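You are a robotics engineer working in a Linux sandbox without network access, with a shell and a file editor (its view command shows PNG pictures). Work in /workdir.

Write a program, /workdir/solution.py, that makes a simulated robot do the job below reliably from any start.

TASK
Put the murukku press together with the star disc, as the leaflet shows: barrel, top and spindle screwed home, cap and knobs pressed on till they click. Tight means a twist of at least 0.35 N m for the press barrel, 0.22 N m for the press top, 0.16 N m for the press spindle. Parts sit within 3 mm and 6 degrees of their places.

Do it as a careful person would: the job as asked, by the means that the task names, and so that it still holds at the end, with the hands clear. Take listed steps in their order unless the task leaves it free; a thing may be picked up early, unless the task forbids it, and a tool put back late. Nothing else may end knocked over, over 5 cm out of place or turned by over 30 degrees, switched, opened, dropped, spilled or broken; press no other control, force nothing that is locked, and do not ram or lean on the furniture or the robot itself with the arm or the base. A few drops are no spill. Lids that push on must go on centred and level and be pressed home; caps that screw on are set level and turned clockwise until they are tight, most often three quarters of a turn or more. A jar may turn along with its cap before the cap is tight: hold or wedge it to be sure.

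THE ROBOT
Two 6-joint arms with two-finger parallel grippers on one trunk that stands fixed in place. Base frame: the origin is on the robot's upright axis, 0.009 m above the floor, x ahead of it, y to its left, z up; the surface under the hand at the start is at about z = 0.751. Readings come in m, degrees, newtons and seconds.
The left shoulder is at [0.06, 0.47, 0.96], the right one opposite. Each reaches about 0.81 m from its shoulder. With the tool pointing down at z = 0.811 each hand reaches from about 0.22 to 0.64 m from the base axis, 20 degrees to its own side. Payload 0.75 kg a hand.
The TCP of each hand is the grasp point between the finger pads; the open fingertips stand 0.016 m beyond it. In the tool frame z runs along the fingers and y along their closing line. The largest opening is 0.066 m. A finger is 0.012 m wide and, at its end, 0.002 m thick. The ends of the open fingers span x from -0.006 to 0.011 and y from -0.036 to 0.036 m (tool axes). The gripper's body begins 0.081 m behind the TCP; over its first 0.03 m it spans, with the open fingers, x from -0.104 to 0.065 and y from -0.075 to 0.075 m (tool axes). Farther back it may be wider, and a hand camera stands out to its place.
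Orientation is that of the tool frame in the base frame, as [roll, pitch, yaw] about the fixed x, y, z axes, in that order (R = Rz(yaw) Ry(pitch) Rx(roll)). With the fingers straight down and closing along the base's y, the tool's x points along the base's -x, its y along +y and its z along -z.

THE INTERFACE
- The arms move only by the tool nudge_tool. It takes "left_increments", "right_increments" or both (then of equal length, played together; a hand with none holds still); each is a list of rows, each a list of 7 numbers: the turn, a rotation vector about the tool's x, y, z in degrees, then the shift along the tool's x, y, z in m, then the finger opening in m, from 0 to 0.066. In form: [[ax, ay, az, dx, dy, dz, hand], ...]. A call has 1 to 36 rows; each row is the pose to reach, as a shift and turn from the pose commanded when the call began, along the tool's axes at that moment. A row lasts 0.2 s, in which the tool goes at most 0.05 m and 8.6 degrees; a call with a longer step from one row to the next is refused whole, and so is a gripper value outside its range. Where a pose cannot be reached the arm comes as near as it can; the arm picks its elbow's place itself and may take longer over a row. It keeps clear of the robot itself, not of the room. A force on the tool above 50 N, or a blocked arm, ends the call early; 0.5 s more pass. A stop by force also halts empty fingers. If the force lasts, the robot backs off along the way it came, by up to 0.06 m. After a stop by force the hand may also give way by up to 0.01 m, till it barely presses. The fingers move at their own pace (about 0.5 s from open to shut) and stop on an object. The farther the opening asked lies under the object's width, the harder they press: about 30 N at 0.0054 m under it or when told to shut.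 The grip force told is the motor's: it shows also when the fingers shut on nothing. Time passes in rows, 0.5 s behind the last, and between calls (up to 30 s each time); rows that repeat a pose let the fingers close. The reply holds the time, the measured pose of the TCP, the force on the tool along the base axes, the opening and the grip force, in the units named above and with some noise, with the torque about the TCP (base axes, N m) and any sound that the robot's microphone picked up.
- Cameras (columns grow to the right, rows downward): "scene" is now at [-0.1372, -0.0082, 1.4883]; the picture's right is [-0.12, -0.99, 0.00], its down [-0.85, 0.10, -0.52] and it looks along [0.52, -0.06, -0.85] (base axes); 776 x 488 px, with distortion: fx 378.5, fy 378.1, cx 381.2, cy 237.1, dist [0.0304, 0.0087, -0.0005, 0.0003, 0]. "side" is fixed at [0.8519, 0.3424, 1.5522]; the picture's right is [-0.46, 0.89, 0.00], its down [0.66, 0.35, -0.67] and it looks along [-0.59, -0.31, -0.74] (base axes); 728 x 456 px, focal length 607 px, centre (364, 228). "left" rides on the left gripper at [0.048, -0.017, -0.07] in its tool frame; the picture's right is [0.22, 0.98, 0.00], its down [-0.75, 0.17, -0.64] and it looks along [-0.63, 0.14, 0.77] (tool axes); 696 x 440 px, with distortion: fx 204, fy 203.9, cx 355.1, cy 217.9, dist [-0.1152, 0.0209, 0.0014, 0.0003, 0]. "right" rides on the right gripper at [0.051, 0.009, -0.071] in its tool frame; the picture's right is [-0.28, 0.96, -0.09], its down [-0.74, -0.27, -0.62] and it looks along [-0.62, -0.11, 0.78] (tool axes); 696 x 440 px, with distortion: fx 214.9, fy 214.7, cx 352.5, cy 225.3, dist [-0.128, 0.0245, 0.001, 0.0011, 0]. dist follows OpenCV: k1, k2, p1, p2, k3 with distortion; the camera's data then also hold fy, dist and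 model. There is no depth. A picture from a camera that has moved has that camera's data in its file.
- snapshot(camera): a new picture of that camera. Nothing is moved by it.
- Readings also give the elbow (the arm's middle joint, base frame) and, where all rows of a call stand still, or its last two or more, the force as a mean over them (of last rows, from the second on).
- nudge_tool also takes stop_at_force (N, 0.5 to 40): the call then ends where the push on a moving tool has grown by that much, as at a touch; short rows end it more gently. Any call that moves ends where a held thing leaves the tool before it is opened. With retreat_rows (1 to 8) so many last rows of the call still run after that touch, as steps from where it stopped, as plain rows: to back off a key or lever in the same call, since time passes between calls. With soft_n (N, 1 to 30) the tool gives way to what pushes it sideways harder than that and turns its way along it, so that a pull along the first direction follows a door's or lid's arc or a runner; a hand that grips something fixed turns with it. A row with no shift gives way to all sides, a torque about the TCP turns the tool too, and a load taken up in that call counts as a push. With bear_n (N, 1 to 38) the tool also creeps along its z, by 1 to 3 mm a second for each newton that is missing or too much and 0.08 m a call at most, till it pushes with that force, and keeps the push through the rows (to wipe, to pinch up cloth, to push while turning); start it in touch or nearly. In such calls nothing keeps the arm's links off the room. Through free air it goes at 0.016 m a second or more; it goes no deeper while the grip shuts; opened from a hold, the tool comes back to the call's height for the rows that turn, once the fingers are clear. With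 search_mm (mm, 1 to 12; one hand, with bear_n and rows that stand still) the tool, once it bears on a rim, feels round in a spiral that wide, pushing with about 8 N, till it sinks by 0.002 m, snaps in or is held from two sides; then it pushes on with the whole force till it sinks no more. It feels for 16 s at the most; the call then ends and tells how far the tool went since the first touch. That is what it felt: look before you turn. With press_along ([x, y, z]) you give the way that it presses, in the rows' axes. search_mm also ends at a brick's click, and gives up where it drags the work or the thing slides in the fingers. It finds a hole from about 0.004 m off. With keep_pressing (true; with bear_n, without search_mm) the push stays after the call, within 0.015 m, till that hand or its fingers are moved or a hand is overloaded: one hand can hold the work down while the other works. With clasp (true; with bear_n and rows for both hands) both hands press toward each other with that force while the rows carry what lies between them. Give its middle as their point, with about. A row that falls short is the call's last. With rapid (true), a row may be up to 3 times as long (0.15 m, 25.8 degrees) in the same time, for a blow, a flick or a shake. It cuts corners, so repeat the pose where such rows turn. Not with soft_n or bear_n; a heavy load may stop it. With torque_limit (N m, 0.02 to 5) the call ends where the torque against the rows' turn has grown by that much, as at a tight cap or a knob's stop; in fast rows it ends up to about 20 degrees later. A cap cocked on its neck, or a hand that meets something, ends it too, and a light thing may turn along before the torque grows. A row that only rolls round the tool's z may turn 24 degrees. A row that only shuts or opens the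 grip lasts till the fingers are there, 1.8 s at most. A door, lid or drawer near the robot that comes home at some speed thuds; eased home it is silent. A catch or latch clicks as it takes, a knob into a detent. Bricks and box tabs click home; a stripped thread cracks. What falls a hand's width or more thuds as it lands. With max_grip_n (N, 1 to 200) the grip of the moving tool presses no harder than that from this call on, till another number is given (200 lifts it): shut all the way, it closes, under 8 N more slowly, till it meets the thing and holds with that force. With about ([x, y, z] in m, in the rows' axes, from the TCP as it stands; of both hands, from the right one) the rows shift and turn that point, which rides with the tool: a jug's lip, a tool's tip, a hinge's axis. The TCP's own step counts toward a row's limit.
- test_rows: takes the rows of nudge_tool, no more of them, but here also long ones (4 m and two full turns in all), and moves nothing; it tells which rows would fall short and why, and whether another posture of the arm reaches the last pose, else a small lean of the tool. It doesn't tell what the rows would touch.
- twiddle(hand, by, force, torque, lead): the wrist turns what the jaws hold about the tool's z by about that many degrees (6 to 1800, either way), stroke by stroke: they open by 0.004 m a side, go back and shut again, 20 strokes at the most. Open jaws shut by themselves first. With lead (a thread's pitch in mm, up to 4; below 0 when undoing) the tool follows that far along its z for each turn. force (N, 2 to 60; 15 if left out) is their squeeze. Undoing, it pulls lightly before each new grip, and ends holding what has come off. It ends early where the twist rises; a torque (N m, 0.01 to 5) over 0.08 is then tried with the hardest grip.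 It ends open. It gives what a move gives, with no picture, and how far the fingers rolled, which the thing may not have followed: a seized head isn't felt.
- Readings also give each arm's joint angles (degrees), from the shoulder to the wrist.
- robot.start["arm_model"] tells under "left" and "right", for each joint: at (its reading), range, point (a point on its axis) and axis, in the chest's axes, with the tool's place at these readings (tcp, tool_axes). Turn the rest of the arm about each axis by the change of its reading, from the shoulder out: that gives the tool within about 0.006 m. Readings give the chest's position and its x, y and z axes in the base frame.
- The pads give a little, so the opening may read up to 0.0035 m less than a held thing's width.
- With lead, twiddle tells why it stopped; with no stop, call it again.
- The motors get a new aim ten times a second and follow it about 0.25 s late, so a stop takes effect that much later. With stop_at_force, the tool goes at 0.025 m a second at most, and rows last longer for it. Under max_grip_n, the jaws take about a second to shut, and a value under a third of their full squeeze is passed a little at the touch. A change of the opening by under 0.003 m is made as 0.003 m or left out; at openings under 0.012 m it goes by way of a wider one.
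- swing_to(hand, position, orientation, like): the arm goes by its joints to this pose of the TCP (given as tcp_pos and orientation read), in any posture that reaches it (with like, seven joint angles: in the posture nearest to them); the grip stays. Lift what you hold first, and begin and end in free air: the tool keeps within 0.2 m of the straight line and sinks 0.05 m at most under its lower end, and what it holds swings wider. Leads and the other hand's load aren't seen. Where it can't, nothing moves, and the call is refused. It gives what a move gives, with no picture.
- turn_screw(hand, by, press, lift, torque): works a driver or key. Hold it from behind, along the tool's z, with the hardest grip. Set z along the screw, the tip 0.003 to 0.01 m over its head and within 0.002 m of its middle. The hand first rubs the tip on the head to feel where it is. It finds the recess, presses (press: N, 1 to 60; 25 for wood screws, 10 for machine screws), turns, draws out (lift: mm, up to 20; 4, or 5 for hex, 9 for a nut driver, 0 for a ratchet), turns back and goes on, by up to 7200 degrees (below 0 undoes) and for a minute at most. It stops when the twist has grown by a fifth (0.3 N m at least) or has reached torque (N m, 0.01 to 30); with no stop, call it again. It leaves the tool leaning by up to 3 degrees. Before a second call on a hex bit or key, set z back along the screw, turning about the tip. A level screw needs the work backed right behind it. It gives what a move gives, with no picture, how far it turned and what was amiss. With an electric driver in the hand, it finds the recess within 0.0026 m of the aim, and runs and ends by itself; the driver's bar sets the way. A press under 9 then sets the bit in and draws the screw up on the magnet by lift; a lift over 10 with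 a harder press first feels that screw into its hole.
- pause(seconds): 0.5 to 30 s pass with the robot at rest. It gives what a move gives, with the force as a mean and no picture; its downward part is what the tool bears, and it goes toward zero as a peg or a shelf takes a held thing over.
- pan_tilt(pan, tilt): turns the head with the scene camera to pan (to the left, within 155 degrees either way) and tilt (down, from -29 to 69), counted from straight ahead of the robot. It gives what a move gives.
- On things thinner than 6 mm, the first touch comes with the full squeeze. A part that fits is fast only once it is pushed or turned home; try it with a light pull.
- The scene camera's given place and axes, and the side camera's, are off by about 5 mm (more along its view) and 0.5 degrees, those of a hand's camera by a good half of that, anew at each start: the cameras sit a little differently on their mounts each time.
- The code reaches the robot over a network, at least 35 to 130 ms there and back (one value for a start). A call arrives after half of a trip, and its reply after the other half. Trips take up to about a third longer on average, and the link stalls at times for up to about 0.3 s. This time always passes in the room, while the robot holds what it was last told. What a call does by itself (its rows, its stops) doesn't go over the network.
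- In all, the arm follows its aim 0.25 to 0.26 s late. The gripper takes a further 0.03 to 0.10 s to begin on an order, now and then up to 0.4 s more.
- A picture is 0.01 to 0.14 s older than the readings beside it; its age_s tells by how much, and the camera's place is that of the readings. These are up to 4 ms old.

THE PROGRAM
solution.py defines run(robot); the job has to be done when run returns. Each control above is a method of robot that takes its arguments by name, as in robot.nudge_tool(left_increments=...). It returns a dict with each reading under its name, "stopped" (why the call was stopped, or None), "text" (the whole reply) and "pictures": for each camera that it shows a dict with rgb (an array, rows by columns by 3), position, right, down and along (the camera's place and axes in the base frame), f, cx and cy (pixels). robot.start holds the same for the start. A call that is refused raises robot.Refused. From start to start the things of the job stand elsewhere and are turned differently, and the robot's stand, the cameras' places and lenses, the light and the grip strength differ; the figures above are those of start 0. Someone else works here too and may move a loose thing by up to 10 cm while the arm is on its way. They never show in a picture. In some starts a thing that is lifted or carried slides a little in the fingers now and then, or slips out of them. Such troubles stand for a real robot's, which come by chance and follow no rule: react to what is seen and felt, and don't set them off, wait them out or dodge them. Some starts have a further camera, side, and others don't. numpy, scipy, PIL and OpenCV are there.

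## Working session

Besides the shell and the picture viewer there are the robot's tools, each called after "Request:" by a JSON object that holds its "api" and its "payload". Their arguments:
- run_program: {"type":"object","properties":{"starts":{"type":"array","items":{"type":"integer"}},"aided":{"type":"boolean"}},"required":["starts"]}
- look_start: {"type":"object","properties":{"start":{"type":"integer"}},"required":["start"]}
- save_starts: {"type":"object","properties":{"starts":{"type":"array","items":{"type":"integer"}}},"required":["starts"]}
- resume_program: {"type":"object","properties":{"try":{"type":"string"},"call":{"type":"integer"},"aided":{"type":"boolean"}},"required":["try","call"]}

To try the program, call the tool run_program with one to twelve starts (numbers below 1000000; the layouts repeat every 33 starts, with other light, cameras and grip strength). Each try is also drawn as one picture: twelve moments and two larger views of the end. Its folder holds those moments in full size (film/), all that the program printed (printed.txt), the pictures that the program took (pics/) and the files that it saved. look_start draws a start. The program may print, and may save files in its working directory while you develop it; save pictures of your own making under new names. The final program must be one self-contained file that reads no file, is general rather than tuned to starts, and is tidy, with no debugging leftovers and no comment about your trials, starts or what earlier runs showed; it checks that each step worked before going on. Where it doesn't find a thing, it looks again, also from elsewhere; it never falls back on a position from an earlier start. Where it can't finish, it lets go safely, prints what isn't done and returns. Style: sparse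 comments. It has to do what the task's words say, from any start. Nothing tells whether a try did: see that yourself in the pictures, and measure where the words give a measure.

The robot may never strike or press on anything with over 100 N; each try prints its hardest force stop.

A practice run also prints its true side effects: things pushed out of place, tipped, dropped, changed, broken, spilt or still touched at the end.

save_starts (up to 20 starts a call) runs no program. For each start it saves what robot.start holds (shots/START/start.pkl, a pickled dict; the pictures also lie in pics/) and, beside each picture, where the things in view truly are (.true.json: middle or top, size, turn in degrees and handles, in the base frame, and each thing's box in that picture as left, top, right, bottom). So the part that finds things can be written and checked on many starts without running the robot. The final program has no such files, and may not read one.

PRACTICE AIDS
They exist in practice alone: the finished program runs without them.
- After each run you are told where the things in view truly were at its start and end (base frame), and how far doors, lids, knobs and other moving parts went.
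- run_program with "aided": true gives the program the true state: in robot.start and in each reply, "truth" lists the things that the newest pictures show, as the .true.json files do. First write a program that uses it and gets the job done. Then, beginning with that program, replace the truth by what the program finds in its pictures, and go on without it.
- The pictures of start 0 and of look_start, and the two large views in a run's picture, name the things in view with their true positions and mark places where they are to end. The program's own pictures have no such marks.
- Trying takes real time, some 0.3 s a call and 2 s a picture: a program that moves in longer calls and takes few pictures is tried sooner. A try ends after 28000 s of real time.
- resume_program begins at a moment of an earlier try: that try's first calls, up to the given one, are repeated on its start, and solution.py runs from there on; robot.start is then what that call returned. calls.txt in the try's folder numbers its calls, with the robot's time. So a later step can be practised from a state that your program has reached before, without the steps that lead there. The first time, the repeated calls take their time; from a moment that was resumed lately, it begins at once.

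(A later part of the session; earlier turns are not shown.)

```bash
cd /workdir; for d in runs/063_* runs/064_*; do cmp solution.py $d/solution.py && echo "$d same | $(tr '\n' '|' < $d/printed.txt | cut -c1-160)"; done; python -m py_compile solution.py && echo compiles; echo '--- file access / debugging leftovers'; grep -nE "open\(|pickle|imread|imwrite|np\.load|np\.save|truth|note\(|say\(|import os|import time|TODO" solution.py; echo '--- prints'; grep -n "print(" solution.py; echo '--- comments'; grep -nE "^\s*#" solution.py | grep -v -- "-----" | cut -c1-150; echo '--- words about trials'; grep -niE "trial|earlier run|start [0-9]|practice|debug" solution.py
```

```text
runs/063_start330 same | The press is put together.|
runs/063_start335 same | The press is put together.|
runs/063_start340 same | The press is put together.|
runs/063_start345 same | piston: it is not seen in the fingers|The press is put together.|
runs/063_start350 same | The press is put together.|
runs/063_start355 same | The press is put together.|
runs/063_start360 same | The press is put together.|
runs/064_start364 same | spindle: stopped in row 8 (right hand): the held thing left the tool; the commanded pose is now the measured one|The press is put together.|
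runs/064_start369 same | The press is put together.|
runs/064_start374 same | disc: it slipped out of the fingers|disc: it slipped out of the fingers|The press is put together.|
runs/064_start380 same | spindle: stopped in row 2 (right hand): the held thing left the tool; the commanded pose is now the measured one|The press is put together.|
runs/064_start385 same | The press is put together.|
runs/064_start391 same | The press is put together.|
runs/064_start395 same | The press is put together.|
compiles
--- file access / debugging leftovers
--- prints
2334:                print(f'{self.kind}: {trouble}')
2355:        print('The press is put together.', *bench.doubts)
2357:        print(f'Stopped: {trouble}. Not done:', ', '.join(bench.wanted))
--- comments
124:    # joint zeros, base shift, camera shift, camera tilt
207:# A shut finger's corners at its tip, knuckle and root, in the tool frame.
211:# The outline of its end, as the hand's camera sees it.
1067:            # Other things stand behind the leaflet and far to the sides; nearer by, they are merely possible.
1200:# Spans of redness and yellowness.
1203:# Each loose thing's colour and the tilts at which it can rest, with the plainest to see first.
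1226:    # Lying, the spindle's thread glitters, and a knob's gloss runs along it.
1398:    # On a board, a knob's edges are too faint to single it out without its colour.
1489:# Where a part is gripped: height and width there, how far the fingertips reach past that point (mm), a penalty, how
1490:# far that point lies off the part's axis, and how far the closing line is rolled toward that axis.
1500:# These only serve to take a part to a better place.
1603:        # A flat part is taken with the fingertips on the ground.
1705:        # At the end of the arm's reach, the very fingertips have to do.
1742:        # From the side, a finger would hide it.
1867:# The part that each goes on, and the heights on it (mm) where its foot enters, is let go and ends.
1873:# A thread's pitch, the height over which the part is gripped and its width there (mm), the twist when tight (N m), and
1874:# how hard and in what steps the hand bears down (N): the fingertips find a ledge on all but the spindle.
2041:        # Wherever they hold it, the fingers have to pass its head or collar.
2062:        # The empty stand has rims like the disc's, but not its colour.
2150:        # The twist is read true only with the wrist in the plane of the arm.
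2226:        # Aslant, it jams on its way down till the higher side is pressed.
--- words about trials
```

View /workdir/runs/064_start374/film.png

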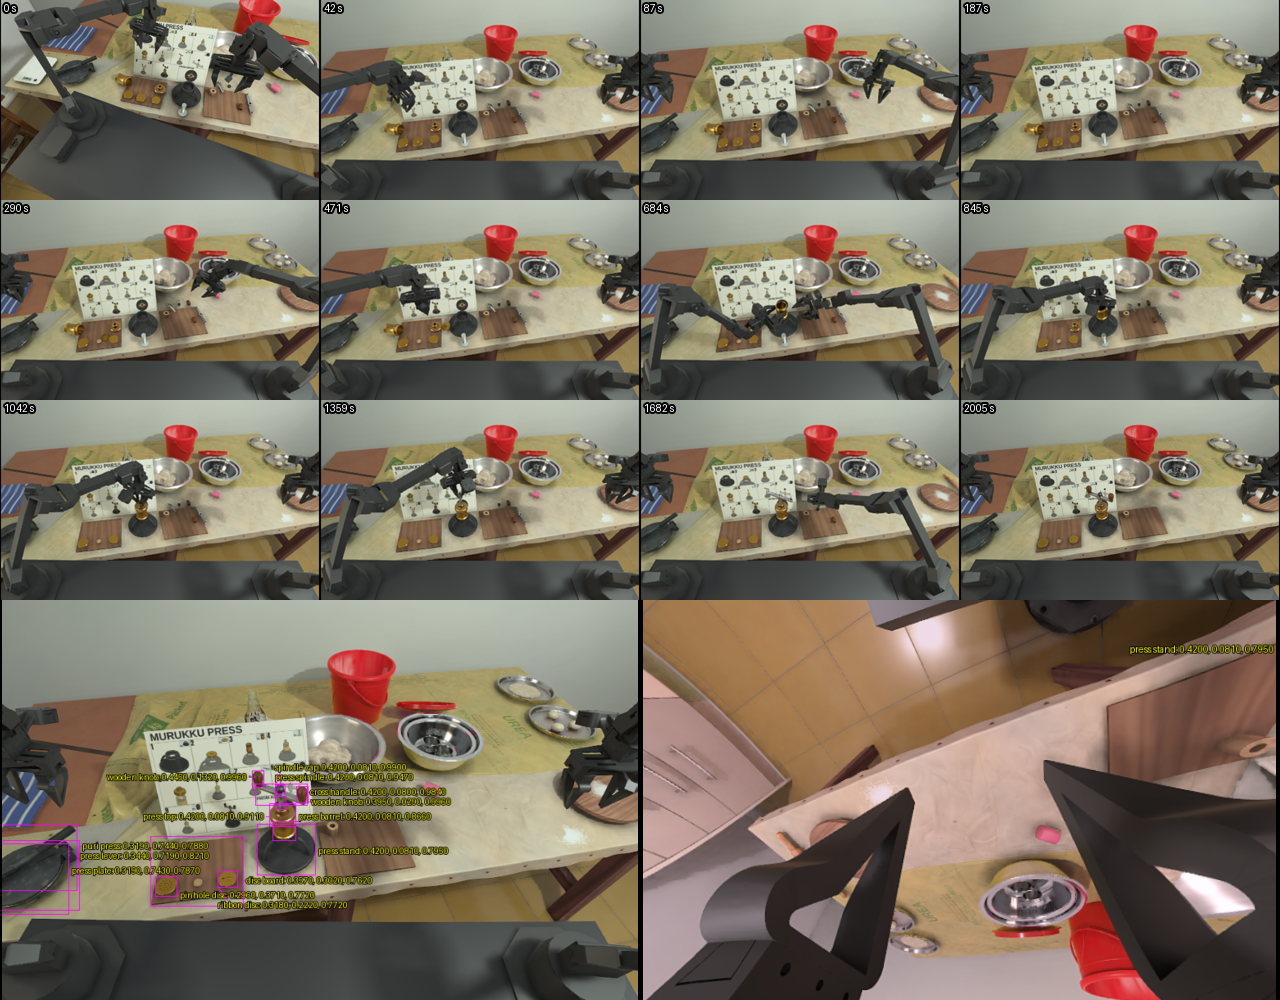

